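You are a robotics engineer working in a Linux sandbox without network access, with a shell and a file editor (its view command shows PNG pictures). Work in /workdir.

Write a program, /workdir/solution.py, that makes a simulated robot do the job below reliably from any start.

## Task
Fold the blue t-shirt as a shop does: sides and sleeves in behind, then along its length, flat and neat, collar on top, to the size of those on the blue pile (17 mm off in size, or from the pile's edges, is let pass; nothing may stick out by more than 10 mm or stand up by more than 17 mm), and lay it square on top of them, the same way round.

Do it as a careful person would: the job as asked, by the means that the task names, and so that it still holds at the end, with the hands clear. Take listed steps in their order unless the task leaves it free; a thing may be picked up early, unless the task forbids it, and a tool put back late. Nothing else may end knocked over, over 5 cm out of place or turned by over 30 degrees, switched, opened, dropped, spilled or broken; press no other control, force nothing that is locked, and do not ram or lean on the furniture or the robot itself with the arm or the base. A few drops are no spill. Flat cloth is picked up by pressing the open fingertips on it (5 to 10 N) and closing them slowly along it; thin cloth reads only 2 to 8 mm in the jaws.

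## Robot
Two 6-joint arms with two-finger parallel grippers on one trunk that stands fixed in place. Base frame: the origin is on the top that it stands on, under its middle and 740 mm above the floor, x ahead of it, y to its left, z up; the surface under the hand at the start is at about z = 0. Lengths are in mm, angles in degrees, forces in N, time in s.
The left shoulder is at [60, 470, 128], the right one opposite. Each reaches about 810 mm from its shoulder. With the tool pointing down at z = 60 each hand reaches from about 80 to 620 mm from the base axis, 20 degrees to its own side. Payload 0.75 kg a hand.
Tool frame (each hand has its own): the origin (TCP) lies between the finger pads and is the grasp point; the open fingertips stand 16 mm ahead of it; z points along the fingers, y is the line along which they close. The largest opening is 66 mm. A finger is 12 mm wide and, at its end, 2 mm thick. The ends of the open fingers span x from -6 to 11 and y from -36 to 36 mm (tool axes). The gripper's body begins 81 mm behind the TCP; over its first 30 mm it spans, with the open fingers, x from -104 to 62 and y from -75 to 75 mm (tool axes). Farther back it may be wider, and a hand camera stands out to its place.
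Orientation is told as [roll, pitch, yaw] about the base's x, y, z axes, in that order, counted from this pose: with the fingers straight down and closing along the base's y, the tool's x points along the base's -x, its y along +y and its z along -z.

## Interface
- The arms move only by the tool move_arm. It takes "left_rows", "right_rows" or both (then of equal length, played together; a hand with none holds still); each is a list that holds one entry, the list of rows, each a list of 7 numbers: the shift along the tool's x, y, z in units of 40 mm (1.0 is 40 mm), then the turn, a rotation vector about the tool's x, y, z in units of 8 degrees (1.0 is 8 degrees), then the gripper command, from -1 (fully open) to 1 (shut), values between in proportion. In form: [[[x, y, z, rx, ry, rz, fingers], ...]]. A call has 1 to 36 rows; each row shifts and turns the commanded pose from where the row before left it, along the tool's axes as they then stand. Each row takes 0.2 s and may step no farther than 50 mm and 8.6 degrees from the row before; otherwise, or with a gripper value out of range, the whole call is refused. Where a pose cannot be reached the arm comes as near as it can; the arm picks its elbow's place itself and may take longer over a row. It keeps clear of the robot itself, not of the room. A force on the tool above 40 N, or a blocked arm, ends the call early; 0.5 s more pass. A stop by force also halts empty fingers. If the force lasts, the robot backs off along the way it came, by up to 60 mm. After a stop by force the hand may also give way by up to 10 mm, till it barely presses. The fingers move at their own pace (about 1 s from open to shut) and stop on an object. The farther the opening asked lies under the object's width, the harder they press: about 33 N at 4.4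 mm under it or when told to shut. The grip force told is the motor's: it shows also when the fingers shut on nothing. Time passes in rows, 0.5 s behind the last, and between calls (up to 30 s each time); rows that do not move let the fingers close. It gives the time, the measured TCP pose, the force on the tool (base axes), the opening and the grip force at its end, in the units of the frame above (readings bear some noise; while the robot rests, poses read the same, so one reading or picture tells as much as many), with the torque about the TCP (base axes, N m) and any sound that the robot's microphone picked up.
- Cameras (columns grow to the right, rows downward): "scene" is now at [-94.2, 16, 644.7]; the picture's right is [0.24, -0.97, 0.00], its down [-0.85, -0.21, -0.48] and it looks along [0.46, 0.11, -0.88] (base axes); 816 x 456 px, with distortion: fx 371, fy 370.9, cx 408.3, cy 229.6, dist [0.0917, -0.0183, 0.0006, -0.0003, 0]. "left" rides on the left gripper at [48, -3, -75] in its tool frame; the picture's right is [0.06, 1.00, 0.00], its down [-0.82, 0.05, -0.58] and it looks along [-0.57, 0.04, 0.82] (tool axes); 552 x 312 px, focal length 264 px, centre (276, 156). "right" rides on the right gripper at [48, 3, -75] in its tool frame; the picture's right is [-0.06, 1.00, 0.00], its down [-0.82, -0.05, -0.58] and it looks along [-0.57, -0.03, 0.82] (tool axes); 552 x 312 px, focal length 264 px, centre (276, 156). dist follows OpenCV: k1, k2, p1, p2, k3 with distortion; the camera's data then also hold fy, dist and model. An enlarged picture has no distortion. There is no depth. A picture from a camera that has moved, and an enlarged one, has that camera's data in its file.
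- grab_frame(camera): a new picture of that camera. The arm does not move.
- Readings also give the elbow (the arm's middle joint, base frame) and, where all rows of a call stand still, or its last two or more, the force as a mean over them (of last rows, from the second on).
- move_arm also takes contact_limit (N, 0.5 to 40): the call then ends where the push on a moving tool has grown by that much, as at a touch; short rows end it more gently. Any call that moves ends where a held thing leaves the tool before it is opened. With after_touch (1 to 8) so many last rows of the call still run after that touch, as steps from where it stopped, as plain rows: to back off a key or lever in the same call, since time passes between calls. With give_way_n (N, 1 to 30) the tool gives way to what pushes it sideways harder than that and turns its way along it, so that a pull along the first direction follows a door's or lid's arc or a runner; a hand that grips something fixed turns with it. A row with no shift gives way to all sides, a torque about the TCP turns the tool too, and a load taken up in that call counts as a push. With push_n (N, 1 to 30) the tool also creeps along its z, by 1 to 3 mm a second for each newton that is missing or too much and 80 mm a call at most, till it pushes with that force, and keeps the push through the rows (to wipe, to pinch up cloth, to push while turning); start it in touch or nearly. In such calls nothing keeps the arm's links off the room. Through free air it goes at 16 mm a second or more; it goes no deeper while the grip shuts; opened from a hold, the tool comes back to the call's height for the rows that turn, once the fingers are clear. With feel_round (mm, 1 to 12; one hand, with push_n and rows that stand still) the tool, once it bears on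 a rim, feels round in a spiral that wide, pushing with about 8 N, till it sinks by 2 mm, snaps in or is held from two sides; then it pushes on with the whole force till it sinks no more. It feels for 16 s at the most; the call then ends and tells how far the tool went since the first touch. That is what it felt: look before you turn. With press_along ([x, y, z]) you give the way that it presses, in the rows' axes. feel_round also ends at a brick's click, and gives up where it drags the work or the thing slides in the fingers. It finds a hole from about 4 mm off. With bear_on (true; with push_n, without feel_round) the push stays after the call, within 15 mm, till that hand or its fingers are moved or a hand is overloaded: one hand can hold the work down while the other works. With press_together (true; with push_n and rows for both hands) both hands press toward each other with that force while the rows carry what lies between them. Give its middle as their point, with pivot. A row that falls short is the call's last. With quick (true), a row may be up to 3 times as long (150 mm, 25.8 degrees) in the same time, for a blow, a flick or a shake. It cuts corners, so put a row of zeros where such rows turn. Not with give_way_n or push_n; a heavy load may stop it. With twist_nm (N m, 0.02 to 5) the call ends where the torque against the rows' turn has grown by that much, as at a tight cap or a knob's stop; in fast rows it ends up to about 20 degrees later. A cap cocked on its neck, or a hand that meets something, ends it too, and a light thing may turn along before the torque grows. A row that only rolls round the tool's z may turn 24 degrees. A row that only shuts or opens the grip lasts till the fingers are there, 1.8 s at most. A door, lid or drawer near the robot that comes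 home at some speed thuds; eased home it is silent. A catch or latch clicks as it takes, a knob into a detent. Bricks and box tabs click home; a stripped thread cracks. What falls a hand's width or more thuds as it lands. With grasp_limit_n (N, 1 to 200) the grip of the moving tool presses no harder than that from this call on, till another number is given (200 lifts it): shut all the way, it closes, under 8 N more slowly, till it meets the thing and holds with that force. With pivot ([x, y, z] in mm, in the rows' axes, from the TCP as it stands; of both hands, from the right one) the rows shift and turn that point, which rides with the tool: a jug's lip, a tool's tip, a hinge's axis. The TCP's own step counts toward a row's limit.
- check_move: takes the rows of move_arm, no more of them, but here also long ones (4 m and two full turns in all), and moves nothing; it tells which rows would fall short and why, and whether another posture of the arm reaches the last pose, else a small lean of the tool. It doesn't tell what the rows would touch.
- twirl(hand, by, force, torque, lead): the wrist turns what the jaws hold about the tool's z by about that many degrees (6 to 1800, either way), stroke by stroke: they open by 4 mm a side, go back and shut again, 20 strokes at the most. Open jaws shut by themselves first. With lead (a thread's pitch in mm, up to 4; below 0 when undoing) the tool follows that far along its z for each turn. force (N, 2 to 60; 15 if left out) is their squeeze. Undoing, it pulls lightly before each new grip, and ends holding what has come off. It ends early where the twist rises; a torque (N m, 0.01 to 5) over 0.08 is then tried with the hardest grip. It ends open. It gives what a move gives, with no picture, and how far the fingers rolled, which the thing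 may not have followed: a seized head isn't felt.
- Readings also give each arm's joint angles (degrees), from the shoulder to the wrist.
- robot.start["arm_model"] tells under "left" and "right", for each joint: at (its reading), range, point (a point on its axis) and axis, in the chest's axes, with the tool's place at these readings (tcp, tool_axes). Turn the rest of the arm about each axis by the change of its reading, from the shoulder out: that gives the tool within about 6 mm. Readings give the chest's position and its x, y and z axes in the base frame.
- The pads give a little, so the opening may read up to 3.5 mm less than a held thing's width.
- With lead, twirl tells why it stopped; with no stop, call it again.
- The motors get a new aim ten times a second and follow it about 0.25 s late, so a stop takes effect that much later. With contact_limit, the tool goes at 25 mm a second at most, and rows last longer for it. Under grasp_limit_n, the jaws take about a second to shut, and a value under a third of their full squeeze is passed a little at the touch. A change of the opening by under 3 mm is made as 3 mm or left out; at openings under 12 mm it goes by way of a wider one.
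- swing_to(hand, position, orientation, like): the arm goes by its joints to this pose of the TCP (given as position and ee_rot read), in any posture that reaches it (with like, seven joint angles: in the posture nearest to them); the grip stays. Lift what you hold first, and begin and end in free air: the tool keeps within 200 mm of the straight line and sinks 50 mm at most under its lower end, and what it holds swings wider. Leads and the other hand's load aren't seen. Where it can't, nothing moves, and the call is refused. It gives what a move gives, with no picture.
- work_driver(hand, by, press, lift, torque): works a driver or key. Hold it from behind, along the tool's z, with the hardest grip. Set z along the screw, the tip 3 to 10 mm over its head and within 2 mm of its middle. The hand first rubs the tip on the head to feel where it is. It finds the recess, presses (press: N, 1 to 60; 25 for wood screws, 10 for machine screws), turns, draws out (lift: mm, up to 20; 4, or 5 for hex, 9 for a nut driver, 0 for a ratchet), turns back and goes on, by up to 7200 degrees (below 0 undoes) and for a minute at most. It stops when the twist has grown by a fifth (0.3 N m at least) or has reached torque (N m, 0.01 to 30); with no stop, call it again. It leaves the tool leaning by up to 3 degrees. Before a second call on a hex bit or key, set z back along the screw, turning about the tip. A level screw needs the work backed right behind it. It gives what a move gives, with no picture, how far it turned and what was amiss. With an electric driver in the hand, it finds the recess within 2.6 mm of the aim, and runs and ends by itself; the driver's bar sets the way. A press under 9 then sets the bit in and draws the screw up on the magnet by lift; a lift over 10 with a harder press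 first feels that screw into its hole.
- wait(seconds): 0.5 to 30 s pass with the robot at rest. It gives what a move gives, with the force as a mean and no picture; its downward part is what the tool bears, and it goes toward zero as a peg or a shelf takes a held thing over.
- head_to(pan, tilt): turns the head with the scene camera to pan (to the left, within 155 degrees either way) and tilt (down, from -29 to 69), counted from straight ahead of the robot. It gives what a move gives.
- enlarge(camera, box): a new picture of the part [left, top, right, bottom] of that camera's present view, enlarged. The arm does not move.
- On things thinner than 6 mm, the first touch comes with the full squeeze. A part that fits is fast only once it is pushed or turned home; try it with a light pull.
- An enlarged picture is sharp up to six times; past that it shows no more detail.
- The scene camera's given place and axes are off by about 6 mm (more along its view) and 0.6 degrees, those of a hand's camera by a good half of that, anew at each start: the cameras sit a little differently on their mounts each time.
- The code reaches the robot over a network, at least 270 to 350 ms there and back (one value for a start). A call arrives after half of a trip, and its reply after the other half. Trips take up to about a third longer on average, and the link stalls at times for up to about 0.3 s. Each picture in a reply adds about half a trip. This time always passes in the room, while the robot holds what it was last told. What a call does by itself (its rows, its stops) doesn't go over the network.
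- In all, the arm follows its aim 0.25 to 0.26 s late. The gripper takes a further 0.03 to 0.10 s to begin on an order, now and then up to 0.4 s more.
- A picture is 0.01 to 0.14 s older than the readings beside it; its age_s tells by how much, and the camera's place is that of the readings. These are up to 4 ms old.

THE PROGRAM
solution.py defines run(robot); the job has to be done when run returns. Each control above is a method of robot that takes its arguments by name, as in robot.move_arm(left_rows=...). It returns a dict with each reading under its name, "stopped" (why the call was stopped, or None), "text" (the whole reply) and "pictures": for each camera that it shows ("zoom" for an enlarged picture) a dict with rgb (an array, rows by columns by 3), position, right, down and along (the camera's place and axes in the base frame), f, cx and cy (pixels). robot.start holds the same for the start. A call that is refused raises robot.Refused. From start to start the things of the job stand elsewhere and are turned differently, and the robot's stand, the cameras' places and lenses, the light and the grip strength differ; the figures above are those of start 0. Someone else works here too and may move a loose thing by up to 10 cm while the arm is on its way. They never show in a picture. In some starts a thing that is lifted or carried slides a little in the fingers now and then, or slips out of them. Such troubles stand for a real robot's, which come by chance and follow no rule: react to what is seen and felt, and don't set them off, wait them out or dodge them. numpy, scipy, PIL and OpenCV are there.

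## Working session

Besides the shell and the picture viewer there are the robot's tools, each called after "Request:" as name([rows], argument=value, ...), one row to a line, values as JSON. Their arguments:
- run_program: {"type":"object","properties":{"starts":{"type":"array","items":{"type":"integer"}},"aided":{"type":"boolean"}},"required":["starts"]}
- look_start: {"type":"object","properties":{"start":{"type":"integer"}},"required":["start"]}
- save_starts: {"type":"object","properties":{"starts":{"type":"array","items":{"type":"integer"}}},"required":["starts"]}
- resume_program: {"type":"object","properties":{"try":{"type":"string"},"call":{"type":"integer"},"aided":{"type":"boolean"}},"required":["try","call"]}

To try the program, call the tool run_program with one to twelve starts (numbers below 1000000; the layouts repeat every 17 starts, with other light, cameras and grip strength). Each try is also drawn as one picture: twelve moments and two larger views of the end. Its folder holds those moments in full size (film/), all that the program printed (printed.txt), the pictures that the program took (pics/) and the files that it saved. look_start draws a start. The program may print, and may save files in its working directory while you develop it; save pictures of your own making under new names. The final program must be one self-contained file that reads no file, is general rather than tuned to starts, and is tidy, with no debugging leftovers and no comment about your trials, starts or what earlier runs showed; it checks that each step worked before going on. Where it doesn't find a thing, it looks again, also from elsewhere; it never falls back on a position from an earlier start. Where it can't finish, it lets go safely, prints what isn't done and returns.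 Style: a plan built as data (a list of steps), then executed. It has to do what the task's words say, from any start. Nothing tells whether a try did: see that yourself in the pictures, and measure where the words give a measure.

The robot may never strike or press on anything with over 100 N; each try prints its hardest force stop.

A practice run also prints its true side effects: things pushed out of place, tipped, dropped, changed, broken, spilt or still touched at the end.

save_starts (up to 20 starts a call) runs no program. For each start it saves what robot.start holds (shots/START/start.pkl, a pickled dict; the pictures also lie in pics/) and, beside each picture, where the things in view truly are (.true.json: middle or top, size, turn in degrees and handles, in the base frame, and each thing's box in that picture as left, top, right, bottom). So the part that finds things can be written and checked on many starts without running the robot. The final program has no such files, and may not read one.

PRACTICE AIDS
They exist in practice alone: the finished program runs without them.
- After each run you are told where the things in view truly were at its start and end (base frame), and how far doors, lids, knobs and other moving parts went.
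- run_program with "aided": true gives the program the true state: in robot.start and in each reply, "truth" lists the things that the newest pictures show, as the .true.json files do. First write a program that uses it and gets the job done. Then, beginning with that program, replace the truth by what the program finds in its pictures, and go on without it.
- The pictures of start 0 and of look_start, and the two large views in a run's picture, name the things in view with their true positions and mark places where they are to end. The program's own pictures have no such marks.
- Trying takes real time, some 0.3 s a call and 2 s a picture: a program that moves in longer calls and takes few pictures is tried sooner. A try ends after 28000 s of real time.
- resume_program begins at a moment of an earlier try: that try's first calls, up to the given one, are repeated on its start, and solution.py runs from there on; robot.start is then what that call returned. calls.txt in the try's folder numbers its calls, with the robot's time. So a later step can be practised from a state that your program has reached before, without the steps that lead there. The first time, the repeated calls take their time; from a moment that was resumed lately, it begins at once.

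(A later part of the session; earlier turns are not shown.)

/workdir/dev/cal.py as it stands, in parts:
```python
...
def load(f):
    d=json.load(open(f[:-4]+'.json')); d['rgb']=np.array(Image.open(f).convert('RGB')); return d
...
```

```bash
cd /workdir && cat src/3_arms.py && cat src/4_exp.py
```

```text
# ---------------------------------------------------------------- arms

HANDS = ('left', 'right')
SIDE = {'left': 1, 'right': -1}
DOWN = np.diag([-1.0, 1.0, -1.0])
FINGERTIP, WRIST_TO_TIP, UPPER_ARM, FOREARM = 16.0, 215.7, 305.9, 300.0
SHOULDER = {hand: np.array([60.0, 470.0 * SIDE[hand], 128.0]) for hand in HANDS}

Pose = namedtuple('Pose', 'tip axes')


def pointing(yaw, lean=0.0, sway=0.0):
    """Tool axes: fingers down, closing across yaw, leant to point along yaw, swayed to point to its left."""
    return rotation([0, 0, yaw]) @ rotation([sway, 0, 0]) @ rotation([0, -lean, 0]) @ DOWN


def tool_directions():
    a, b = (grid.ravel() for grid in np.meshgrid(*[np.arange(-100, 100.1, 2.5)] * 2))
    tilt = np.hypot(a, b)
    scale = np.sin(np.radians(tilt)) / np.maximum(tilt, 1e-9)
    return np.c_[a * scale, b * scale, -np.cos(np.radians(tilt))][tilt <= 100]


DIRECTIONS = tool_directions()


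def slack(hand, tip, directions):
    """Room to spare, in mm, of an arm with its tool along each direction; below 0 it cannot get there."""
    shoulder = SHOULDER[hand]
    wrist = tip - directions * WRIST_TO_TIP - shoulder
    out = np.hypot(wrist[:, 0], wrist[:, 1])
    stretch = np.hypot(out, wrist[:, 2])
    span = np.clip(stretch, 60, 605)
    upper = np.arctan2(out, wrist[:, 2]) - np.arccos((UPPER_ARM ** 2 + span ** 2 - FOREARM ** 2) / (2 * UPPER_ARM * span))
    lower = upper + np.pi - np.arccos((UPPER_ARM ** 2 + FOREARM ** 2 - span ** 2) / (2 * UPPER_ARM * FOREARM))
    way = wrist[:, :2] / out[:, None]
    forearm = np.c_[way * np.sin(lower)[:, None], np.cos(lower)]
    bend = np.degrees(np.arccos(np.clip((forearm * directions).sum(1), -1, 1)))
    droop = np.degrees(np.arctan2((way * directions[:, :2]).sum(1), directions[:, 2]) % (2 * np.pi) - lower)
    swing = np.degrees(np.arctan2(-SIDE[hand] * way[:, 1], way[:, 0]))
    return np.min([590 - stretch, stretch - 170, out - 120, 3 * (120 - bend), 2 * (droop - 10), 5 * (79 - np.degrees(upper)),
                   np.radians(74 - swing) * out], axis=0)


def within_reach(hand, pose, error):
    """The pose, leant no more than the arm needs to get there."""
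    direction = pose.axes[:, 2]
    if slack(hand, pose.tip - error, direction[None])[0] >= 0:
        return pose
    best = DIRECTIONS[np.argmax(DIRECTIONS @ direction + 0.2 * np.minimum(slack(hand, pose.tip - error, DIRECTIONS), 0))]
    axis = np.cross(direction, best)
    sine = max(np.linalg.norm(axis), 1e-9)
    return Pose(pose.tip, rotation(axis / sine * np.degrees(np.arctan2(sine, direction @ best))) @ pose.axes)


def pinch_pose(hand, spot, yaw, lean):
    """A reachable pose near the wanted yaw and lean in which both fingertips touch down beside the spot."""
    options = [(turn, tilt) for turn in range(-45, 46, 3) for tilt in range(-36, 49, 3)]
    axes = np.array([pointing(yaw + turn, tilt) for turn, tilt in options])
    room = np.min([slack(hand, spot + z * UP, axes[:, :, 2]) for z in (-12, 45)], axis=0) - 6
    cost = np.array([2 * abs(turn) + abs(tilt - lean) for turn, tilt in options]) - 20 * np.minimum(room, 0)
    best = np.argmin(cost)
    return Pose(spot - (2.5 + 5 * np.tanh(options[best][1] / 10)) * axes[best][:, 0], axes[best])


def between(a, b, share):
    return Pose(a.tip + share * (b.tip - a.tip), a.axes @ rotation(share * turn_between(a.axes, b.axes)))


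class Arms:
    """Moves the fingertips through the scene camera's frame; error is how far each truly lies off its reading."""

    def __init__(self, robot):
        self.robot, self.reading = robot, robot.start
        self.error = {hand: np.zeros(3) for hand in HANDS}
        self.aim = {hand: self.pose(hand) for hand in HANDS}
        self.gap = {hand: self.opening(hand) for hand in HANDS}

    def pose(self, hand):
        roll, pitch, yaw = self.reading[hand + '_ee_rot']
        axes = rotation([0, 0, yaw]) @ rotation([0, pitch, 0]) @ rotation([roll, 0, 0]) @ DOWN
        return Pose(np.array(self.reading[hand + '_position']) + FINGERTIP * axes[:, 2] + self.error[hand], axes)

    def opening(self, hand):
        return self.reading[hand + '_gripper_width']

    def push(self, hand):
        return self.reading[hand + '_contact_force'][2]

    def correct(self, hand, shift):
        """Takes note that a hand lies off by shift from where it was thought to be."""
        self.error[hand] = self.error[hand] + shift
        self.aim[hand] = Pose(self.aim[hand].tip + shift, self.aim[hand].axes)

    def take_stock(self, hands):
        """Counts the next moves from where the hands have come to rest."""
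        for hand in hands:
            self.aim[hand] = self.pose(hand)

    def play(self, tracks, **how):
        """Runs equally long lists of (pose, gap), a row for each."""
        count = len(next(iter(tracks.values())))
        for first in range(0, count, 36):
            rows = {hand + '_rows': [[self.row(hand, *item) for item in track[first:first + 36]]]
                    for hand, track in tracks.items()}
            self.reading = self.robot.move_arm(**rows, **how)
            log_move(self, tracks)  # DEV
            if self.reading['stopped'] or 'out of reach' in self.reading['text']:
                self.take_stock(tracks)
                return False
        return True

    def row(self, hand, pose, gap):
        last = self.aim[hand]
        shift = last.axes.T @ (pose.tip - last.tip - FINGERTIP * (pose.axes[:, 2] - last.axes[:, 2]))
        self.aim[hand], self.gap[hand] = pose, gap
        return [*map(float, shift / 40), *map(float, turn_between(last.axes, pose.axes) / 8), float(np.clip(1 - gap / 33, -1, 1))]

    def travel(self, paths, step=30.0, gap=None):
        """Takes the hands together through equally long lists of poses, leaning the tools where they must."""
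        keys = {hand: [self.aim[hand]] for hand in paths}
        for hand, path in paths.items():
            for a, b in zip([self.aim[hand]] + path, path):
                keys[hand] += [within_reach(hand, between(a, b, share), self.error[hand]) for share in (0.25, 0.5, 0.75, 1.0)]
        effort = np.max([[max(np.linalg.norm(b.tip - a.tip) / step, np.linalg.norm(turn_between(a.axes, b.axes)) / 7.5, 1e-4)
                          for a, b in zip(path, path[1:])] for path in keys.values()], axis=0)
        clock = np.r_[0, np.cumsum(effort)]
        marks = np.interp(np.linspace(0, clock[-1], int(np.ceil(clock[-1])) + 1)[1:], clock, np.arange(len(clock)))
        starts = np.minimum(marks.astype(int), len(effort) - 1)
        return self.play({hand: [(between(path[i], path[i + 1], mark - i), self.gap[hand] if gap is None else gap)
                                 for i, mark in zip(starts, marks)] for hand, path in keys.items()})

    def arrive(self, goals, within=2.5, tries=3):
        """Makes up for what the soft joints left short of the goals."""
        for _ in range(tries):
            self.take_stock(goals)
            off = {hand: [goal] for hand, goal in goals.items() if np.linalg.norm(goal.tip - self.aim[hand].tip) > within}
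            if not off:
                return True
            self.travel(off, 15)
        self.take_stock(goals)
        return False

    def shift(self, shifts, step=30.0, gap=None):
        return self.travel({hand: [Pose(self.aim[hand].tip + by, self.aim[hand].axes)] for hand, by in shifts.items()}, step, gap)



import time, pickle
LOG = open('log.txt', 'w'); TAG = ['']; T0 = [time.time()]; RAW = []
def log(*a): print(*a, file=LOG, flush=True)
def tag(s): TAG[0] = s
def r1(a): return np.round(a, 1).tolist()
def log_move(arms, tracks):
    r = arms.reading; log(f"{TAG[0]} n={len(next(iter(tracks.values())))} t={r['time_s']} real={time.time()-T0[0]:.0f}" + (f" STOP {r['stopped']}" if r['stopped'] else ''))
    for h in tracks:
        p = arms.pose(h); log(f"   {h[0]} aim={r1(arms.aim[h].tip)} lag={r1(p.tip-arms.aim[h].tip)} F={r[h+'_contact_force']} w={r[h+'_gripper_width']} gf={r[h+'_gripper_force']} r={r[h+'_ee_rot']} q={np.round(r[h+'_joint angles']).astype(int).tolist()}")
    for l in r['text'].split('\n'):
        if any(k in l for k in ('reach', 'sound', 'left the', 'slip')): log('   !!', l)
class Spy:
    def __init__(self, robot): self.robot, self.start, self.Refused = robot, robot.start, robot.Refused; RAW.append(('start', '', {}, {k: v for k, v in robot.start.items() if k != 'pictures'}))
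    def __getattr__(self, name):
        def call(**kw):
            r = getattr(self.robot, name)(**kw); RAW.append((name, TAG[0], kw, {k: v for k, v in r.items() if k != 'pictures'})); return r
        return call
LAY = [(136,-213),(253,-287),(182,-240),(108,-236),(192,-231),(168,-257),(214,-211),(250,-201),(169,-247),(201,-236),(212,-159),(134,-231),(263,-305),(160,-218),(100,-195),(246,-283),(72,-223)]
LAY2 = [(290,169),(291,87),(279,216),(299,110),(276,220),(277,122),(293,178),(289,208),(306,121),(286,111),(284,219),(288,166),(271,131),(262,162),(276,171),(276,142),(248,188)]

class Job:
    def __init__(self, robot):
        self.robot, self.arms, self.fix = robot, Arms(robot), np.zeros(6)
        self.whole = None

    def look(self, frame=BASE, span_s=(-140, 670), span_t=(-520, 560), z=2.0, cell=2.0):
        if self.whole is None:
            self.whole = self.robot.grab_frame(camera='scene')['pictures']['scene']
        corners = Picture(self.whole).project(np.array([frame.at(s, t, z) for s in span_s for t in span_t]))
        size = self.whole['rgb'].shape[1::-1]
        box = np.r_[np.clip(corners.min(0) - 8, 0, size), np.clip(corners.max(0) + 8, 0, size)]
        self.picture = Picture(self.robot.enlarge(camera='scene', box=[int(v) for v in box])['pictures']['zoom'], self.fix)
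        return TopView(self.picture, frame, span_s, span_t, z, cell)

    def park(self):
        tag('park')
        a = self.arms
        a.travel({h: [Pose(a.aim[h].tip * LEVEL + max(a.aim[h].tip[2], 140) * UP, a.aim[h].axes), Pose(np.array([340.0, 440 * SIDE[h], 220]), pointing(-90 * SIDE[h]))] for h in HANDS}, 45)

    def hand_picture(self, hand):
        data = dict(self.robot.grab_frame(camera=hand)['pictures'][hand])
        data['position'] = np.asarray(data['position'], float) + self.arms.error[hand]
        return Picture(data)

    def squeeze(self, grips, gap, force, mode):
        a = self.arms
        down = np.mean([-grips[h].axes[2] for h in grips], axis=0)
        how = dict(push_n=force, press_along=[float(v) for v in down / np.linalg.norm(down)])
        def still(gaps): return {h: [(a.aim[h], w) for w in gaps] for h in grips}
        for n in range(4):
            before = {h: a.pose(h).tip[2] for h in grips}
            tag('press'); a.play(still([gap] * (9 if n == 0 else 4)), **how)
            if n and all(before[h] - a.pose(h).tip[2] < 0.8 for h in grips): break
        self.held.update({h: a.pose(h).tip for h in grips})
        tag('close')
        if mode == 'A':
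            a.play(still(list(np.linspace(gap, 0, int(gap / 15) + 2)[1:])), **how)
        else:
            a.play(still([0, 0]), grasp_limit_n=6, **how)
        tag('firm'); a.play(still([0]), grasp_limit_n=24)

    def pinch(self, grips, gap, outline, floor, thickness, force, mode, least):
        a, wanted = self.arms, dict(grips)
        grips = dict(grips); self.held = {}
        def over(height, hands=grips): return {h: Pose(grips[h].tip + height * UP, grips[h].axes) for h in hands}
        def path(*heights, hands=grips): return {h: [over(z)[h] for z in heights] for h in hands}
        tag('over'); a.travel(path(110, 60), 45, gap)
        for height in (34, 20):
            tag('hover'); a.travel(path(height), 20); a.take_stock(grips)
            for h in grips:
                e = hand_error(self.hand_picture(h), a.pose(h).tip, outline, floor + thickness / 2, 5)
                log('   seen', h, None if e is None else r1(e), 'err', r1(a.error[h]))
                if e is not None:
                    a.correct(h, e[:3] * LEVEL)
                    level = np.cross(wanted[h].axes[:, 1], UP)
                    grips[h] = Pose(wanted[h].tip, rotation(-0.8 * np.clip(e[3:] @ level, -5, 5) * level) @ wanted[h].axes)
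        todo, story = list(grips), []
        for attempt in range(3):
            tag('near'); a.travel(path(7, hands=todo), 8); a.arrive(over(7, todo), 4, 1)
            self.squeeze({h: grips[h] for h in todo}, gap, force + 2 * attempt, mode)
            a.take_stock(todo)
            for h in todo:
                a.correct(h, UP * (floor + thickness * .3 + (2.5 + 5 * np.tanh(-grips[h].axes[2, 0] * 5.7)) * -grips[h].axes[2, 0] - a.pose(h).tip[2]))
                self.hand_picture(h)
            story.append(' '.join(f"{h[0]}{a.opening(h)}/{a.reading[h + '_gripper_force']:.0f}" for h in todo))
            todo = [h for h in todo if a.opening(h) < least]
            if not todo or attempt == 2: break
            tag('reopen'); a.play({h: [(a.aim[h], 20)] for h in todo}, grasp_limit_n=200)
            a.shift({h: 60 * UP for h in todo}, 20); a.take_stock(todo)
            for h in todo: grips[h] = Pose(grips[h].tip + (5, -10)[attempt] * grips[h].axes[:, 0] * LEVEL, grips[h].axes)
            a.travel(path(22, hands=todo), 10, gap); a.take_stock(todo)
        print('w', ' > '.join(story)); log('story', story)
        return min(a.opening(h) for h in grips) > .8

    def release(self, hands, gap, rise=50):
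        a = self.arms
        tag('open'); a.play({h: [(a.aim[h], gap)] for h in hands}, grasp_limit_n=200)
        tag('up'); a.shift({h: rise * UP for h in hands}, 20)

    def snap(self): self.robot.grab_frame(camera='scene')

    def panel(self, frame, span, z, name):
        view = self.look(frame, span, (-190, 190), z, 1.0)
        p = Panel(min(view.patches(), key=lambda q: np.linalg.norm(q.centre - frame.at(np.mean(span), 0)[:2])), frame.yaw)
        msg = f"{name}: o={r1(p.frame.origin[:2])} yaw={p.frame.yaw:.1f} L={p.length:.0f} w0={p.base_width:.0f} w1={p.width_at(p.length):.0f} out={p.sticks_out:.0f} skew={p.skew*180:.0f}"
        log(msg); print(msg)
        return p


def run(robot):
    try: attempt(Spy(robot))
    finally: pickle.dump(RAW, open('raw.pkl', 'wb'))


def attempt(robot):
    j = Job(robot); a = j.arms
    robot.head_to(pan=0, tilt=64); j.park()
    j.whole = robot.grab_frame(camera='scene')['pictures']['scene']; pic = Picture(j.whole)
    patches = TopView(pic, BASE, (-140, 670), (-520, 560), 2, 2).patches()
    shirt, miss = fit_open_shirt(patches[0]); around = patches[1].centre
    patch = j.look(shirt, (-20, 470), (-280, 280), 2, 1.5).patches()[0]
    shirt, miss = fit_open_shirt(patch); j.fix = scene_fix(j.picture, patch, shirt, 2)
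    patch = TopView(Picture(j.picture.data, j.fix), shirt, (-20, 470), (-280, 280), 2, 1.5).patches()[0]
    shirt, miss2 = fit_open_shirt(patch)
    log('shirt', r1(shirt.origin), shirt.yaw, miss, miss2, 'fix', r1(j.fix))
    pp = j.look(Frame(around, 0), (-200, 170), (-170, 200), 32, 1).patches()
    pp = min(pp, key=lambda q: np.linalg.norm(q.centre - around)); pile = Panel(pp, collar_bearing(pp))
    log('pile', r1(pile.frame.at(pile.length / 2, 0)), pile.frame.yaw, pile.length, pile.width, r1(pile.frame.local(pp.print).mean(0)))
    k = int(np.argmin(np.linalg.norm(np.array(LAY2) - shirt.at(232, 0)[:2], axis=1) + np.linalg.norm(np.array(LAY) - pile.frame.at(pile.length / 2, 0)[:2], axis=1)))
    pickle.dump(j.fix, open('fix.pkl', 'wb'))
    V = VARIANTS.get(k, VARIANTS[None]); print(k, *V.values())
    # sides
    grips = {'left': pinch_pose('left', shirt.at(400, -92, 2), shirt.yaw, 0), 'right': pinch_pose('right', shirt.at(24, -90, 2), shirt.yaw + 180, 15)}
    tag('turn'); a.travel({'left': [Pose(shirt.at(404, 60, 170), pointing(shirt.yaw))], 'right': [Pose(np.array([260., -80, 190]), pointing(120))]}, 45, 42)
    if not j.pinch(grips, 42, Outline(patch.corners), 0, 3, 6, V['mode'], 2.0): return
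    s_at = {h: shirt.local(j.held[h])[0] for h in HANDS}; log('held', {h: r1(shirt.local(j.held[h])) for h in HANDS})
    W = Frame((125, 88), 0)
    axes = {h: rotation([0, 0, -shirt.yaw]) @ grips[h].axes for h in HANDS}
    def line(keys, step=30):
        paths = {h: [Pose(W.at(s_at[h] - (4 if h == 'left' else 0), t - 95 + (dl if h == 'left' else 0), z), axes[h]) for t, z, dl in keys] for h in HANDS}
        a.travel(paths, step); tag('arrive'); a.arrive({h: paths[h][-1] for h in HANDS}, 4, 2)
    tag('hang'); line([(80, 220, 0), (40, 372, 0), (8, 372, 16)], 35)
    tag('lay1'); line([(184, 180, 16)])
    tag('lay2'); line([(12, 12, 0)], 25)
    j.release(HANDS, 22); j.park()
    strip = j.panel(W, (-40, 490), 4, 'strip')
    # length
    gap, fold = V['gap'], strip.length - 235
    lean = {'left': 40, 'right': 30}
    half = strip.width_at(fold) / 2 - V['inset']
    grips = {h: pinch_pose(h, strip.frame.at(fold, SIDE[h] * half, 8), strip.frame.yaw - 90 * SIDE[h], lean[h]) for h in HANDS}
    if not j.pinch(grips, gap, Outline(strip.patch.corners), 0, 8, 8, V['mode'], 4.0): return
    at = {h: strip.frame.local(j.held[h]) for h in HANDS}; log('held', {h: r1(at[h]) for h in HANDS}, 'fold', fold)
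    mid = np.mean([at[h][0] for h in HANDS]); free = strip.length - mid - gap / 2
    def pair(F, s, z, more=0): return {h: Pose(F.at(s + (at[h][0] - mid) * 0, at[h][1], z), pointing(F.yaw - 90 * SIDE[h], lean[h] + SIDE[h] * more)) for h in HANDS}
    def go(keys, step=30, within=4):
        a.travel({h: [key[h] for key in keys] for h in HANDS}, step); tag('arrive')
        a.arrive({h: within_reach(h, keys[-1][h], a.error[h]) for h in HANDS}, within, 2)
    P = pile.frame.moved(pile.length / 2 - 116); top = 42
    def strain(pose): return np.linalg.norm(turn_between(pose.axes, within_reach('left', pose, a.error['left']).axes))
    short = next(d for d in range(0, 200, 5) if strain(pair(P, gap / 2 + d, top + 10, 5)['left']) < 28)
    aside = next(d for d in range(0, 200, 5) if slack('left', pair(P.moved(0, d), 245 + short, top + free - 8)['left'].tip - a.error['left'], DIRECTIONS).max() > 3)
    print('short', short, 'aside', aside); log('short', short, 'aside', aside, 'P', r1(P.origin), P.yaw)
    Q = P.moved(short)
    tag('lift'); go([pair(strip.frame, mid, free + 75)]); j.look(strip.frame, (mid - 200, mid + 200), (-150, 150), 150, 2)
    tag('carry'); go([pair(Q.moved(0, aside), 245, top + free + 25, 10)]); j.snap()
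    tag('lay'); go([pair(Q.moved(0, aside), 245, top + free - 8, 10), pair(Q.moved(0, aside * .3), gap / 2 + 110, top + 85, 10), pair(Q, gap / 2 + 35, top + 25, 8), pair(Q, gap / 2, top + 14, 5)], 22, 3)
    j.look(P, (-60, 320), (-170, 170), 55, 1.0)
    edge = P.local(np.mean([a.pose(h).tip for h in HANDS], axis=0)) - (gap / 2, np.mean([at[h][1] for h in HANDS])); log('edge', r1(edge))
    j.release(HANDS, 30); j.park()
    view = j.look(P, (-60, 380), (-190, 190), 45, 1.0)
    if edge[0] > 12:
        tag('turn'); grips = {'right': pinch_pose('right', P.at(edge[0] + 18, edge[1], top + 12), P.yaw + 90, 0)}
        if j.pinch(grips, 46, Outline(view.patches()[0].corners), top - 4, 8, 6, V['mode'], 1.5):
            start = a.aim['right']; goal = Pose(P.at(*(P.local(start.tip) - edge), top + 16), start.axes)
            tag('pull'); a.shift({'right': 32 * UP}, 15); a.take_stock(['right']); a.travel({'right': [goal]}, 12); a.arrive({'right': goal}, 3)
            j.look(P, (-60, 320), (-170, 170), 55, 1.0)
        j.release(['right'], 30); j.park()
        j.look(P, (-60, 380), (-190, 190), 45, 1.0)
    log('time', a.reading['time_s'], 'real', round(time.time() - T0[0]))

VARIANTS = {None: dict(gap=64, inset=44, mode='A')}
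for n, k in enumerate((0, 1, 2, 3, 4, 5, 7, 8, 9, 10, 14, 16)):
    VARIANTS[k] = dict(gap=(64, 64, 52)[n % 3], inset=(44, 30)[n // 2 % 2], mode='AB'[n % 2])
```

```bash
cd /workdir && cat src/4_probe.py && cat dev/cal.py
```

```text
import time, pickle
LOG = open('log.txt', 'w'); TAG = ['']; T0 = [time.time()]; RAW = []
def log(*a): print(*a, file=LOG, flush=True)
def tag(s): TAG[0] = s
def r1(a): return np.round(a, 1).tolist()
def log_move(arms, tracks):
    r = arms.reading; log(f"{TAG[0]} n={len(next(iter(tracks.values())))} t={r['time_s']} real={time.time()-T0[0]:.0f}" + (f" STOP {r['stopped']}" if r['stopped'] else ''))
    for h in tracks:
        p = arms.pose(h); log(f"   {h[0]} aim={r1(arms.aim[h].tip)} lag={r1(p.tip-arms.aim[h].tip)} F={r[h+'_contact_force']} w={r[h+'_gripper_width']} gf={r[h+'_gripper_force']} r={r[h+'_ee_rot']} q={np.round(r[h+'_joint angles']).astype(int).tolist()}")
    for l in r['text'].split('\n'):
        if any(k in l for k in ('reach', 'sound', 'left the', 'slip')): log('   !!', l)
class Spy:
    def __init__(self, robot): self.robot, self.start, self.Refused = robot, robot.start, robot.Refused; RAW.append(('start', '', {}, {k: v for k, v in robot.start.items() if k != 'pictures'}))
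    def __getattr__(self, name):
        def call(**kw):
            r = getattr(self.robot, name)(**kw); RAW.append((name, TAG[0], kw, {k: v for k, v in r.items() if k != 'pictures'})); return r
        return call
LAY = [(136,-213),(253,-287),(182,-240),(108,-236),(192,-231),(168,-257),(214,-211),(250,-201),(169,-247),(201,-236),(212,-159),(134,-231),(263,-305),(160,-218),(100,-195),(246,-283),(72,-223)]
LAY2 = [(290,169),(291,87),(279,216),(299,110),(276,220),(277,122),(293,178),(289,208),(306,121),(286,111),(284,219),(288,166),(271,131),(262,162),(276,171),(276,142),(248,188)]

class Job:
    def __init__(self, robot):
        self.robot, self.arms, self.fix = robot, Arms(robot), np.zeros(6)
        self.whole = None

    def look(self, frame=BASE, span_s=(-140, 670), span_t=(-520, 560), z=2.0, cell=2.0):
        if self.whole is None:
            self.whole = self.robot.grab_frame(camera='scene')['pictures']['scene']
        corners = Picture(self.whole).project(np.array([frame.at(s, t, z) for s in span_s for t in span_t]))
        size = self.whole['rgb'].shape[1::-1]
        box = np.r_[np.clip(corners.min(0) - 8, 0, size), np.clip(corners.max(0) + 8, 0, size)]
        self.picture = Picture(self.robot.enlarge(camera='scene', box=[int(v) for v in box])['pictures']['zoom'], self.fix)
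        return TopView(self.picture, frame, span_s, span_t, z, cell)

    def park(self):
        tag('park')
        a = self.arms
        a.travel({h: [Pose(a.aim[h].tip * LEVEL + max(a.aim[h].tip[2], 140) * UP, a.aim[h].axes), Pose(np.array([340.0, 440 * SIDE[h], 220]), pointing(-90 * SIDE[h]))] for h in HANDS}, 45)

    def hand_picture(self, hand):
        data = dict(self.robot.grab_frame(camera=hand)['pictures'][hand])
        data['position'] = np.asarray(data['position'], float) + self.arms.error[hand]
        return Picture(data)

    def squeeze(self, grips, gap, force, mode):
        a = self.arms
        down = np.mean([-grips[h].axes[2] for h in grips], axis=0)
        how = dict(push_n=force, press_along=[float(v) for v in down / np.linalg.norm(down)])
        def still(gaps): return {h: [(a.aim[h], w) for w in gaps] for h in grips}
        for n in range(4):
            before = {h: a.pose(h).tip[2] for h in grips}
            tag('press'); a.play(still([gap] * (9 if n == 0 else 4)), **how)
            if n and all(before[h] - a.pose(h).tip[2] < 0.8 for h in grips): break
        self.held.update({h: a.pose(h).tip for h in grips})
        tag('close')
        if mode == 'A':
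            a.play(still(list(np.linspace(gap, 0, int(gap / 15) + 2)[1:])), **how)
        else:
            a.play(still([0, 0]), grasp_limit_n=6, **how)
        tag('firm'); a.play(still([0]), grasp_limit_n=24)

    def pinch(self, grips, gap, outline, floor, thickness, force, mode, least):
        a, wanted = self.arms, dict(grips)
        grips = dict(grips); self.held = {}
        def over(height, hands=grips): return {h: Pose(grips[h].tip + height * UP, grips[h].axes) for h in hands}
        def path(*heights, hands=grips): return {h: [over(z)[h] for z in heights] for h in hands}
        tag('over'); a.travel(path(110, 60), 45, gap)
        for height in (34, 20):
            tag('hover'); a.travel(path(height), 20); a.take_stock(grips)
            for h in grips:
                e = hand_error(self.hand_picture(h), a.pose(h).tip, outline, floor + thickness / 2, 5)
                log('   seen', h, None if e is None else r1(e), 'err', r1(a.error[h]))
                if e is not None:
                    a.correct(h, e[:3] * LEVEL)
                    level = np.cross(wanted[h].axes[:, 1], UP)
                    grips[h] = Pose(wanted[h].tip, rotation(-0.8 * np.clip(e[3:] @ level, -5, 5) * level) @ wanted[h].axes)
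        todo, story = list(grips), []
        for attempt in range(3):
            tag('near'); a.travel(path(7, hands=todo), 8); a.arrive(over(7, todo), 4, 1)
            self.squeeze({h: grips[h] for h in todo}, gap, force + 2 * attempt, mode)
            a.take_stock(todo)
            for h in todo:
                a.correct(h, UP * (floor + thickness * .3 + (2.5 + 5 * np.tanh(-grips[h].axes[2, 0] * 5.7)) * -grips[h].axes[2, 0] - a.pose(h).tip[2]))
                self.hand_picture(h)
            story.append(' '.join(f"{h[0]}{a.opening(h)}/{a.reading[h + '_gripper_force']:.0f}" for h in todo))
            todo = [h for h in todo if a.opening(h) < least]
            if not todo or attempt == 2: break
            tag('reopen'); a.play({h: [(a.aim[h], 20)] for h in todo}, grasp_limit_n=200)
            a.shift({h: 60 * UP for h in todo}, 20); a.take_stock(todo)
            for h in todo: grips[h] = Pose(grips[h].tip + (5, -10)[attempt] * grips[h].axes[:, 0] * LEVEL, grips[h].axes)
            a.travel(path(22, hands=todo), 10, gap); a.take_stock(todo)
        print('w', ' > '.join(story)); log('story', story)
        return min(a.opening(h) for h in grips) > .8

    def release(self, hands, gap, rise=50):
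        a = self.arms
        tag('open'); a.play({h: [(a.aim[h], gap)] for h in hands}, grasp_limit_n=200)
        tag('up'); a.shift({h: rise * UP for h in hands}, 20)

    def snap(self): self.robot.grab_frame(camera='scene')

    def panel(self, frame, span, z, name):
        view = self.look(frame, span, (-190, 190), z, 1.0)
        p = Panel(min(view.patches(), key=lambda q: np.linalg.norm(q.centre - frame.at(np.mean(span), 0)[:2])), frame.yaw)
        msg = f"{name}: o={r1(p.frame.origin[:2])} yaw={p.frame.yaw:.1f} L={p.length:.0f} w0={p.base_width:.0f} w1={p.width_at(p.length):.0f} out={p.sticks_out:.0f} skew={p.skew*180:.0f}"
        log(msg); print(msg)
        return p


def run(robot):
    try: attempt(Spy(robot))
    finally: pickle.dump(RAW, open('raw.pkl', 'wb'))


def attempt(robot):
    j = Job(robot); a = j.arms
    robot.head_to(pan=0, tilt=64); j.park()
    j.whole = robot.grab_frame(camera='scene')['pictures']['scene']; pic = Picture(j.whole)
    patches = TopView(pic, BASE, (-140, 670), (-520, 560), 2, 2).patches()
    shirt, miss = fit_open_shirt(patches[0]); around = patches[1].centre
    patch = j.look(shirt, (-20, 470), (-280, 280), 2, 1.5).patches()[0]
    shirt, miss = fit_open_shirt(patch); j.fix = scene_fix(j.picture, patch, shirt, 2)
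    j.look(Frame(around, 0), (-200, 170), (-170, 200), 32, 1)
    pickle.dump(j.fix, open('fix.pkl', 'wb'))
    rng = np.random.default_rng(int(shirt.yaw * 10) % 1000)
    for h in HANDS:
        n = 0
        while n < 16:
            spot = shirt.at(rng.uniform(150, 350), rng.uniform(-90, 90)); way = bearing(spot - SHOULDER[h])
            axes = pointing(way + rng.uniform(-70, 70), rng.uniform(-25, 28), rng.uniform(-25, 25))
            view = axes @ np.array([-0.35, 0, 0.94]); tip = spot - view * rng.uniform(120, 290)
            if tip[2] < 95 or tip[0] < 130 or slack(h, tip, axes[None, :, 2])[0] < 5: continue
            tag('pose'); a.travel({h: [Pose(tip + [0, 0, rng.choice([-20, 40])], axes), Pose(tip, axes)]}, 45, 66); j.hand_picture(h); n += 1
        a.travel({h: [Pose(a.aim[h].tip * LEVEL + 250 * UP, pointing(-90 * SIDE[h]))]}, 45); j.park()
    if abs(shirt.yaw - 7) < 3:
      for h in HANDS:
        for rad, z, lean in ((150, 60, 0), (250, 60, 0), (400, 100, 0), (480, 60, 30), (520, 80, 50), (300, 300, 40)):
            keep = a.aim[h]; rows = []
            for az in [50] + list(np.arange(71, 81, .5)) + list(range(85, 150, 5)):
                ax = pointing(-SIDE[h] * az, lean); wrist = SHOULDER[h] * LEVEL + rad * heading(-SIDE[h] * az)
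                rows.append(a.row(h, Pose(wrist + ax[:, 2] * LEVEL * WRIST_TO_TIP + z * UP, ax), 66))
            a.aim[h] = keep
            try: r = robot.check_move(**{h + '_rows': [rows]}); log('CHECK', h, rad, z, lean, {k: v for k, v in r.items() if k not in ('text', 'pictures')}, r['text'])
            except Exception as ex: log('CHECK', h, rad, ex)

VARIANTS = {}
import sys,glob,json,pickle,os,numpy as np,cv2
from PIL import Image
for f in ('1_geometry','2_vision'): exec(open(f'/workdir/src/{f}.py').read())
DOWN=np.diag([-1.,1,-1]); J6=[0,1,3,4,5,6]
def load(f):
    d=json.load(open(f[:-4]+'.json')); d['rgb']=np.array(Image.open(f).convert('RGB')); return d
def chain(m,q):
    R=np.eye(3); t=np.array([0,0,128.]); out=[]
    for i in J6:
        a,p=np.array(m['axis'][i]),np.array(m['point'][i]); out.append((R@a,R@p+t))
        Ri=rotation(a*(q[i]-m['at'][i])); t=t+R@(p-Ri@p); R=R@Ri
    return out,R@np.array(m['tcp'])+t
def jac(m,q,tip):
    return np.array([np.r_[np.cross(a,tip-p)*np.pi/180,a] for a,p in chain(m,q)[0]]).T
class Multi(Outline):
    def __init__(s,polys):
        o=[Outline(p) for p in polys]; s.points=np.vstack([x.points for x in o]); s.normals=np.vstack([x.normals for x in o]); s.tree=cKDTree(s.points)
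def subpix(field,mask):
    "points where field crosses zero, near mask"
    out=[]
    for ax in (0,1):
        a=field[:-1,:-1]; b=field[1:,:-1] if ax==0 else field[:-1,1:]
        r,c=np.nonzero((a*b<0)&mask[:-1,:-1]); f=a[r,c]/(a[r,c]-b[r,c]); out.append(np.c_[c+f*(ax==1),r+f*(ax==0)])
    return np.vstack(out)
def edges(rgb):
    cloth,prnt,wood=colours(rgb,1.0)
    red,green,blue=cv2.GaussianBlur(rgb.astype(np.float32),(0,0),1.0).transpose(2,0,1); tint=(blue-red)/(blue+red+20)
    return subpix(tint+.03,grown(wood,3)&grown(cloth,2))
if __name__=='__main__':
  DATA=[]
  for d in sorted(glob.glob('/workdir/runs/010_start*')):
    raw=pickle.load(open(d+'/raw.pkl','rb')); fix=pickle.load(open(d+'/fix.pkl','rb')); model=raw[0][3]['arm_model']
    tr=[t for t in raw[0][3]['truth'] if t['name']=='blue t-shirt'][0]; oc=np.array(tr['own_corners'])[:,:2]; hem=(oc[0]+oc[1])/2
    true=Frame(hem,bearing(oc[0]-oc[1]+oc[3]-oc[2])-90)
    pic=Picture(load(sorted(glob.glob(d+'/pics/*_zoom.png'))[0]),fix); v=TopView(pic,true,(-30,480),(-290,290),2,1.0); patch=v.patches()[0]
    shirt,_=fit_open_shirt(patch); print(d[-7:],'scene frame off truth',np.round(true.local(shirt.at(225,0))-(225,0),1),round(shirt.yaw-true.yaw,2))
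    conv=lambda P: true.at(*shirt.local(P).T[:,:,None])[:,:2]
    target=Multi([conv(patch.corners)])
    files={h:sorted(glob.glob(d+f'/pics/*_{h}.png'))[1:] for h in('left','right')}; prev=None
    for k,(name,tag,kw,r) in enumerate(raw):
        if name=='move_arm': rows=kw
        if name!='grab_frame' or kw['camera']=='scene': continue
        h=kw['camera']; p=Picture(load(files[h].pop(0))); ro=r[h+'_ee_rot']; ax=rotation([0,0,ro[2]])@rotation([0,ro[1],0])@rotation([ro[0],0,0])@DOWN; tip=np.array(r[h+'_position'])+16*ax[:,2]
        rays=p.rays(edges(p.rgb)); rays/=np.linalg.norm(rays,axis=1,keepdims=True); first=meet_plane(p.position,rays,2); span=(2-p.position[2])/np.minimum(rays[:,2],-1e-3)
        u=np.flatnonzero((rays[:,2]<-.35)&(target.distance(first)<25+.12*span)); u=u[::len(u)//400+1]
        if len(u)<80: continue
        rays,noise=rays[u],0.4+0.003*span[u]/-rays[u,2]
        def place(x): T=rotation(x[3:]); return meet_plane(tip+x[:3]+T@(p.position-tip),rays@T.T,2)
        e=target.fit(place,(12,12,10,3,3,3),noise,rounds=24); res=target.distance(place(e))/noise
        pts=place(e); n=target.normals[target.tree.query(pts)[1]]; A=np.array([((place(e+.01*v)-pts)*n).sum(1)/.01/noise*(res<2.5) for v in np.eye(6)]); H=A@A.T*40/len(pts)
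        last=np.array(rows[h+'_rows'][0][-1]); twist=np.r_[ax@last[:3]*40,ax@last[3:6]*8]; J=jac(model[h],r[h+'_joint angles'],tip)
        DATA.append(dict(run=d[-7:],hand=h,q=np.array(r[h+'_joint angles']),tip=tip,axes=ax,e=e,H=H,J=J,res=np.median(res),inl=np.mean(res<2.5),dq=np.linalg.solve(J,twist),chain=chain(model[h],r[h+'_joint angles'])[0],F=r[h+'_contact_force'],T=r[h+'_wrist_torque']))
  pickle.dump(DATA,open('/tmp/cal.pkl','wb'))
  np.set_printoptions(precision=1,suppress=True,linewidth=200)
  for x in DATA[:32]: print(x['run'],x['hand'][0],x['e'],'dq',np.linalg.solve(x['J'],x['e']),'sd',np.sqrt(np.diag(np.linalg.inv(x['H']+1e-6*np.eye(6))))[[0,2,3,5]],round(x['inl'],2),np.sign(x['dq']).astype(int))
```

```bash
cd /workdir && python - <<'E'
s=open('dev/cal.py').read()
s=s.replace("if name=='move_arm': rows=kw\n","if name=='move_arm':\n            lastr=r\n            for hh in ('left','right'):\n                if hh+'_rows' in kw: rows[hh+'_rows']=kw[hh+'_rows']\n")
s=s.replace("prev=None","rows={}")
s=s.replace("h=kw['camera']; p=","r=lastr; h=kw['camera']; p=")
open('dev/cal.py','w').write(s)
E
python dev/cal.py; ls runs/010_start0*; ls runs/010_start0*/pics | head -8
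```

```text
_start0 scene frame off truth [ 6.9 -0.9] 0.09
start10 scene frame off truth [-0.8 -5.1] -0.06
start14 scene frame off truth [-5.2  4.5] 0.52
_start4 scene frame off truth [12.9 15.5] 0.62
_start5 scene frame off truth [0.7 1.2] 0.28
_start9 scene frame off truth [ 9.7 -1.4] 0.2
_start0 l [ 2.3 14.2 -1.9  5.9 -1.8 -5.3] dq [ 0.7  0.5 -1.1 -5.3  2.2 -3.7] sd [1.9 2.  0.4 0.3] 0.88 [ 1 -1 -1  1  1 -1]
_start0 l [10.2  4.9  9.1  5.  -5.1 -4.1] dq [ 2.3  0.9 -1.4 -6.1  3.1 -2. ] sd [4.7 1.5 0.5 0.7] 0.85 [ 1  1  1 -1 -1  1]
_start0 l [ 4.8 11.   7.1  6.  -1.8 -4.9] dq [ 1.9  0.8 -2.  -5.7  3.3 -2.7] sd [3.5 4.1 0.6 0.4] 0.85 [-1  1  1  1 -1  1]
_start0 l [-2.4  8.7 -1.4  5.5 -3.2 -6.7] dq [ 2.1  0.2 -1.4 -6.7  3.3 -1.2] sd [1.5 1.2 0.3 0.4] 0.99 [ 1  1  1  1 -1 -1]
_start0 l [16.  -3.6 23.   8.2  1.5 -3.3] dq [  1.3   6.2 -10.4  -3.8  10.7  -3.2] sd [8.8 5.9 1.2 1. ] 0.77 [ 1 -1 -1 -1  1 -1]
_start0 l [-17.7  18.7  23.5   5.2  -5.9  -3.7] dq [ 8.9 -4.7  0.9 -7.3  8.4  3.1] sd [7.4 2.6 0.9 1. ] 0.66 [ 1 -1 -1 -1  1  1]
_start0 l [11.1 15.2 -0.4  5.4 -3.2 -4.9] dq [-0.7  0.8 -1.2 -4.4  2.4 -5.4] sd [5.7 2.  0.5 0.5] 0.91 [-1  1 -1  1  1 -1]
_start0 l [ 9.3  6.8 11.7  5.5 -2.3 -4.8] dq [ 1.5  1.2 -2.9 -5.9  3.8 -3.3] sd [3.  1.9 0.7 0.3] 0.81 [ 1  1 -1 -1  1 -1]
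_start0 l [-8.9 11.4 -7.3  4.4  0.1 -6.5] dq [ 1.2  0.6 -1.  -5.4  2.1 -3.5] sd [2.8 3.6 0.5 0.4] 1.0 [-1  1  1  1 -1 -1]
_start0 l [ 7.9  8.4  8.2  4.8 -3.9 -4.3] dq [ 2.1  0.7 -1.7 -5.7  3.3 -2.7] sd [2.9 1.3 0.5 0.6] 0.88 [ 1  1 -1 -1  1  1]
_start0 l [-0.4 14.7 -3.1  5.7 -1.8 -6.3] dq [ 0.9  0.4 -1.  -5.5  2.6 -3.5] sd [1.7 1.2 0.2 0.5] 1.0 [-1  1  1  1 -1 -1]
_start0 l [-18.8  -6.2 -31.6  -2.1  -9.2   1.3] dq [  7.7  -1.3   8.1  -6.7 -10.4  12.5] sd [6.3 4.3 0.6 0.6] 0.59 [ 1  1 -1 -1  1  1]
_start0 l [ 1.   0.2  7.4  5.6 -4.  -3.9] dq [ 2.7  1.6 -2.7 -6.3  3.7 -1.6] sd [2.  2.7 0.3 0.4] 0.98 [-1  1 -1 -1  1  1]
_start0 l [-3.6 13.8 -9.8  5.4 -1.5 -6. ] dq [-0.3  0.6 -0.2 -4.4  2.  -5.2] sd [9.9 2.3 0.4 0.7] 0.9 [-1 -1 -1  1  1 -1]
_start0 l [ 8.   5.6  6.8  5.3 -3.5 -4.8] dq [ 2.2  1.6 -2.8 -5.5  3.7 -2.4] sd [1.8 2.2 0.3 0.3] 1.0 [-1  1 -1  1  1  1]
_start0 l [ 2.8  1.2  7.9  5.  -3.6 -3.6] dq [ 2.3  1.9 -3.5 -6.3  3.9 -2. ] sd [4.  4.  0.5 0.5] 0.99 [ 1  1  1  1 -1  1]
_start0 r [-0.8 -9.5  2.6 -3.1  0.   1.5] dq [-0.1  0.1 -1.5 -0.5  4.3 -1.5] sd [1.2 1.1 0.3 0.3] 0.98 [ 1  1 -1 -1  1  1]
_start0 r [  2.2 -11.   -0.9  -3.2   0.    0.7] dq [-0.3  0.4 -1.3 -0.8  3.9 -1.3] sd [6.6 1.3 0.5 0.8] 0.94 [-1 -1  1  1 -1 -1]
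_start0 r [  0.1 -13.4   3.7  -2.7  -0.1   1.9] dq [-0.3 -0.7 -0.  -0.4  3.4 -2. ] sd [2.2 1.6 0.4 0.3] 1.0 [-1 -1  1  1 -1 -1]
_start0 r [ -0.4 -14.9  -1.9  -1.8   0.5   2.6] dq [-1.3 -0.8  0.8  0.4  3.  -3.3] sd [1.6 1.6 0.9 0.3] 0.93 [-1  1  1  1 -1 -1]
_start0 r [ -0.5 -11.    2.2  -3.    0.3   1.5] dq [-0.2 -0.  -0.9 -0.6  3.7 -1.8] sd [1.1 1.7 0.3 0.2] 0.95 [-1  1  1 -1 -1  1]
_start0 r [-0.3 -9.6  0.9 -3.   0.2  1.5] dq [-0.2  0.1 -1.  -0.4  3.7 -1.9] sd [1.3 3.5 0.3 0.5] 1.0 [-1  1  1 -1 -1  1]
_start0 r [  1.6 -15.8  -2.9  -1.6   0.4   2.5] dq [-1.3 -0.8  1.5  0.3  2.  -3.5] sd [5.  0.9 0.3 0.5] 0.95 [-1 -1 -1 -1  1 -1]
_start0 r [  4.1 -12.3  -3.4  -2.2   0.8   2.3] dq [-1.4  0.3 -0.5  0.6  3.3 -3.4] sd [3.8 1.5 0.5 0.7] 1.0 [ 1 -1 -1 -1  1  1]
_start0 r [  4.9 -10.    0.1  -2.9   0.9   1.5] dq [-0.9  1.5 -3.3 -0.2  5.1 -1.6] sd [5.3 3.  0.7 0.9] 1.0 [-1  1  1  1 -1 -1]
_start0 r [  6.1 -17.9  -0.8  -2.3  -0.1   1.3] dq [-1.2 -1.6  2.2 -0.1  1.2 -2.8] sd [3.2 1.8 0.3 0.4] 0.88 [ 1 -1  1 -1  1 -1]
_start0 r [ 0.9 -8.5 -1.6 -2.2  0.6  2.7] dq [-0.6  1.6 -3.2 -0.7  4.8 -1.2] sd [3.4 3.3 0.6 0.6] 1.0 [-1  1  1  1 -1 -1]
_start0 r [  1.7 -15.1   0.4  -1.4   0.8   2.7] dq [-1.1 -0.3  0.2 -0.3  3.  -2.8] sd [1.  1.2 0.3 0.5] 0.89 [ 1 -1 -1 -1  1 -1]
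_start0 r [  4.3 -16.8   3.6  -1.5   0.9   2.2] dq [-1.2 -0.5  0.4 -0.4  3.  -2.6] sd [1.1 1.2 0.2 0.2] 0.9 [-1  1  1  1 -1 -1]
_start0 r [  2.1 -15.7   2.3  -2.8   0.2   1.3] dq [-0.8 -0.9  0.2 -0.2  3.5 -2. ] sd [3.8 2.  0.3 0.5] 1.0 [ 1 -1  1 -1 -1  1]
_start0 r [ -0.8 -11.    2.   -2.6   0.8   2. ] dq [-0.6  0.2 -1.4 -0.2  4.3 -1.8] sd [1.4 1.8 0.3 0.2] 0.96 [-1  1 -1  1  1  1]
_start0 r [  1.3 -14.9   2.7  -2.4   0.4   1.9] dq [-0.7 -0.8  0.4 -0.4  3.1 -2.1] sd [1.2 1.  0.2 0.2] 0.94 [ 1  1  1  1 -1 -1]
calls.txt
film
film.png
fix.pkl
log.txt
pics
printed.txt
raw.pkl
solution.py
000_left.json
000_left.png
000_right.json
000_right.png
000_scene.json
000_scene.png
003_scene.json
003_scene.png
```

```bash
cd /workdir && cat > dev/cal2.py <<'E'
import pickle,numpy as np
np.set_printoptions(precision=2,suppress=True,linewidth=200)
D=[x for x in pickle.load(open('/tmp/cal.pkl','rb')) if x['inl']>.85]
groups=sorted({(x['run'],x['hand']) for x in D}); print(len(D),len(groups))
def grav(x,at):
    return np.array([a@np.cross(at-p,[0,0,-1.]) for a,p in x['chain']])/300
def fit(kind):
    ng=len(groups); per=12; sh=18; N=ng*per+sh
    prior=np.r_[np.tile([3,3,3,3,3,3,2,2,2,.3,.3,.3],ng),[1 if 'b' in kind else 1e-4]*6,[2 if 'g' in kind else 1e-4]*12]
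    As=[];Ws=[]
    for x in D:
        A=np.zeros((6,N)); g=groups.index((x['run'],x['hand'])); A[:,g*per:g*per+6]=x['J']
        R=x['axes']; cam=R@np.array([48,0,-91.]); A[:3,g*per+6:g*per+9]=R; A[3:,g*per+9:g*per+12]=R; A[:3,g*per+9:g*per+12]=np.array([np.cross(R[:,k],-cam) for k in range(3)]).T*np.pi/180
        A[:,-18:-12]=x['J']*np.tanh(x['dq']/.3)
        A[:,-12:-6]=x['J']*grav(x,x['tip']-R[:,2]*120); A[:,-6:]=x['J']*grav(x,x['chain'][2][1])*np.array([1,1,0,0,0,0])
        C=np.linalg.inv(x['H']+1e-6*np.eye(6))+np.diag([1,1,1,.15,.15,.15])**2
        As.append(A);Ws.append(np.linalg.inv(C))
    w=np.ones(len(D))
    for it in range(8):
        M=sum(k*A.T@W@A for k,A,W in zip(w,As,Ws))+np.diag(prior**-2.); p=np.linalg.solve(M,sum(k*A.T@W@x['e'] for k,A,W,x in zip(w,As,Ws,D)))
        r=[x['e']-A@p for x,A in zip(D,As)]; chi=np.array([q@W@q for q,W in zip(r,Ws)]); w=1/(1+chi/20)
    print(kind,'median chi2',np.median(chi).round(2),'median |r|',np.median(np.abs(r),axis=0),'shared',p[-18:])
    return p,r,chi
for k in ('','b','g','bg'): p,r,chi=fit(k)
for i,g in enumerate(groups): print(g,p[i*12:i*12+12],np.median([c for c,x in zip(chi,D) if (x['run'],x['hand'])==g]).round(1))
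E
python dev/cal2.py
```

```text
167 12
 median chi2 2.67 median |r| [1.44 1.61 1.01 0.24 0.16 0.19] shared [-0.  0. -0. -0.  0. -0.  0. -0.  0. -0. -0. -0.  0. -0.  0.  0.  0.  0.]
b median chi2 2.41 median |r| [1.43 1.61 1.02 0.23 0.15 0.2 ] shared [-0.01  0.   -0.01 -0.01 -0.   -0.05  0.   -0.    0.    0.    0.   -0.    0.   -0.    0.    0.    0.    0.  ]
g median chi2 2.58 median |r| [1.33 1.59 1.05 0.23 0.16 0.19] shared [-0.    0.   -0.   -0.    0.   -0.    0.    0.53 -0.38 -0.06 -0.25 -0.03  0.   -0.64  0.    0.    0.    0.  ]
bg median chi2 2.55 median |r| [1.3  1.58 1.05 0.24 0.15 0.2 ] shared [-0.01  0.   -0.01 -0.01 -0.   -0.05  0.    0.51 -0.39  0.01 -0.18 -0.02  0.   -0.62  0.    0.    0.    0.  ]
('_start0', 'left') [ 1.46  0.22 -0.67 -5.48  2.13 -3.03  1.87 -1.   -2.86 -0.35  0.14  0.05] 2.6
('_start0', 'right') [-0.7  -0.38  0.09 -0.43  2.8  -2.13  3.97  0.85 -2.89 -0.07  0.03 -0.04] 4.0
('_start4', 'left') [ 0.59 -0.18  0.16 -1.12 -0.7  -2.8  -3.2   2.09  1.82 -0.03  0.16 -0.01] 2.6
('_start4', 'right') [-0.96 -1.58  1.46  3.68 -1.97  0.88  1.14  0.55 -1.87  0.13 -0.39 -0.  ] 2.7
('_start5', 'left') [-1.56 -0.66  0.27  3.33  0.74  0.41  1.19 -1.86 -1.44 -0.02  0.05  0.03] 2.8
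('_start5', 'right') [ 1.46 -0.21 -0.07 -3.69 -0.61 -1.1   3.21  1.8  -0.93 -0.2   0.17 -0.05] 1.5
('_start9', 'left') [-0.97 -0.23 -0.14  1.92  1.75  4.23 -1.48 -1.7  -2.34  0.15 -0.06 -0.01] 2.7
('_start9', 'right') [ 0.14 -0.8   0.83  0.56 -1.17  0.78 -1.41 -1.08  0.95 -0.01 -0.04  0.03] 1.7
('start10', 'left') [ 1.45 -0.25  0.28 -2.72 -1.32 -2.68  1.77 -1.62  1.75 -0.32 -0.08  0.06] 3.5
('start10', 'right') [-0.66 -0.37  0.39  1.58  0.8  -2.35  5.5  -0.1   1.02  0.1  -0.27 -0.02] 1.6
('start14', 'left') [ 0.73  0.45 -0.91 -4.    2.43 -0.57  2.61  0.45 -3.54  0.09 -0.02 -0.  ] 5.9
('start14', 'right') [-0.72 -0.26 -0.08  0.6   1.59 -1.5  -0.95 -1.96 -0.87 -0.18 -0.12  0.02] 2.0
```

```bash
cd /workdir && python - <<'E'
import pickle,numpy as np
s=pickle.load(open('shots/0/start.pkl','rb'))
print(s.keys())
for h in('left','right'):
    for k,v in s['arm_model'][h].items(): print(h,k,v)
print(s['arm_model'].keys())
print([t for t in s.get('truth',[])])
E
cat runs/009_start0*/printed.txt | head -30; cat shots/0/pics/*scene.true.json | head -60
```

```text
dict_keys(['stopped', 'text', 'time_s', 'left_position', 'left_ee_rot', 'left_contact_force', 'left_wrist_torque', 'left_gripper_width', 'left_gripper_force', 'left_joint angles', 'left_elbow', 'right_position', 'right_ee_rot', 'right_contact_force', 'right_wrist_torque', 'right_gripper_width', 'right_gripper_force', 'right_joint angles', 'right_elbow', 'chest position', 'chest axes', 'head pan, tilt', 'pictures', 'arm_model'])
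left at [19.13, -14.37, 0.0, 89.9, 0.01, 105.24, 19.03]
left range [[-175.0, 175.0], [-104.0, 70.0], [0.0, 0.0], [2.0, 178.0], [-175.0, 175.0], [-105.0, 126.0], [-175.0, 175.0]]
left point [[60.0, 470.0, -48.0], [60.0, 470.0, 0.0], [60.0, 470.0, 0.0], [44.1, 475.5, 305.4], [227.1, 412.0, 355.4], [318.6, 380.3, 380.4], [317.3, 380.8, 275.7]]
left axis [[0.0, 0.0, -1.0], [0.3277, 0.9448, 0.0], [0.0, 0.0, 0.0], [0.3277, 0.9448, 0.0], [-0.9148, 0.3173, -0.25], [0.3277, 0.9448, -0.0001], [0.0125, -0.0042, 0.9999]]
left slides [False, False, False, False, False, False, False]
left tcp [316.1, 381.2, 180.7]
left tool_axes [[-0.9999, 0.0009, 0.0117], [0.001, 1.0, 0.0042], [-0.0117, 0.0042, -0.9999]]
right at [0.03, -3.76, 0.0, 99.15, -0.02, 85.45, 0.09]
right range [[-175.0, 175.0], [-104.0, 70.0], [0.0, 0.0], [2.0, 178.0], [-175.0, 175.0], [-105.0, 126.0], [-175.0, 175.0]]
right point [[60.0, -470.0, -48.0], [60.0, -470.0, 0.0], [60.0, -470.0, 0.0], [99.8, -470.0, 303.3], [298.9, -469.9, 284.5], [398.4, -469.8, 275.1], [396.9, -469.8, 170.4]]
right axis [[0.0, 0.0, 1.0], [-0.0006, 1.0, 0.0], [0.0, 0.0, 0.0], [-0.0006, 1.0, 0.0], [0.9956, 0.0006, -0.094], [-0.0006, 1.0, -0.0003], [-0.0147, -0.0003, -0.9999]]
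right slides [False, False, False, False, False, False, False]
right tcp [395.6, -469.9, 75.4]
right tool_axes [[-0.9999, 0.0017, 0.0139], [0.0017, 1.0, -0.0003], [-0.0139, -0.0003, -0.9999]]
dict_keys(['left', 'right'])
[]
0 64 44 A
w l3.6/20 r3.3/21
strip: o=[126.8, 100.0] yaw=-3.1 L=441 w0=184 w1=192 out=3 skew=-10
w l6.0/29 r6.0/21
short 100 aside 0
w r4.8/20
{"time_s": 0.0, "things": [{"name": "blue t-shirt", "centre": [290.0, 169.0, 2.0], "corners": [[374.0, 433.0, 3.0], [40.0, 306.0, 2.0], [80.0, -24.0, 2.0], [434.0, -68.0, 3.0]], "top_z": 9.0, "own_corners": [[40.0, 306.0, 2.0], [80.0, -24.0, 2.0], [434.0, -68.0, 3.0], [374.0, 433.0, 3.0]], "lies_open": 1.0, "neck": [491.0, 193.0, 2.0], "box": [266, 118, 511, 325]}, {"name": "folded blue t-shirt", "centre": [136.0, -213.0, 31.0], "size": [189.0, 229.0, 21.0], "yaw": -72.0, "tilt": 0, "foot_top_z": [21.0, 42.0], "box": [513, 252, 660, 395]}, {"name": "folded blue t-shirt", "centre": [150.0, -214.0, 10.0], "size": [189.0, 229.0, 21.0], "yaw": -74.0, "tilt": 0, "foot_top_z": [-2.0, 22.0], "box": [517, 256, 545, 384]}]}
```

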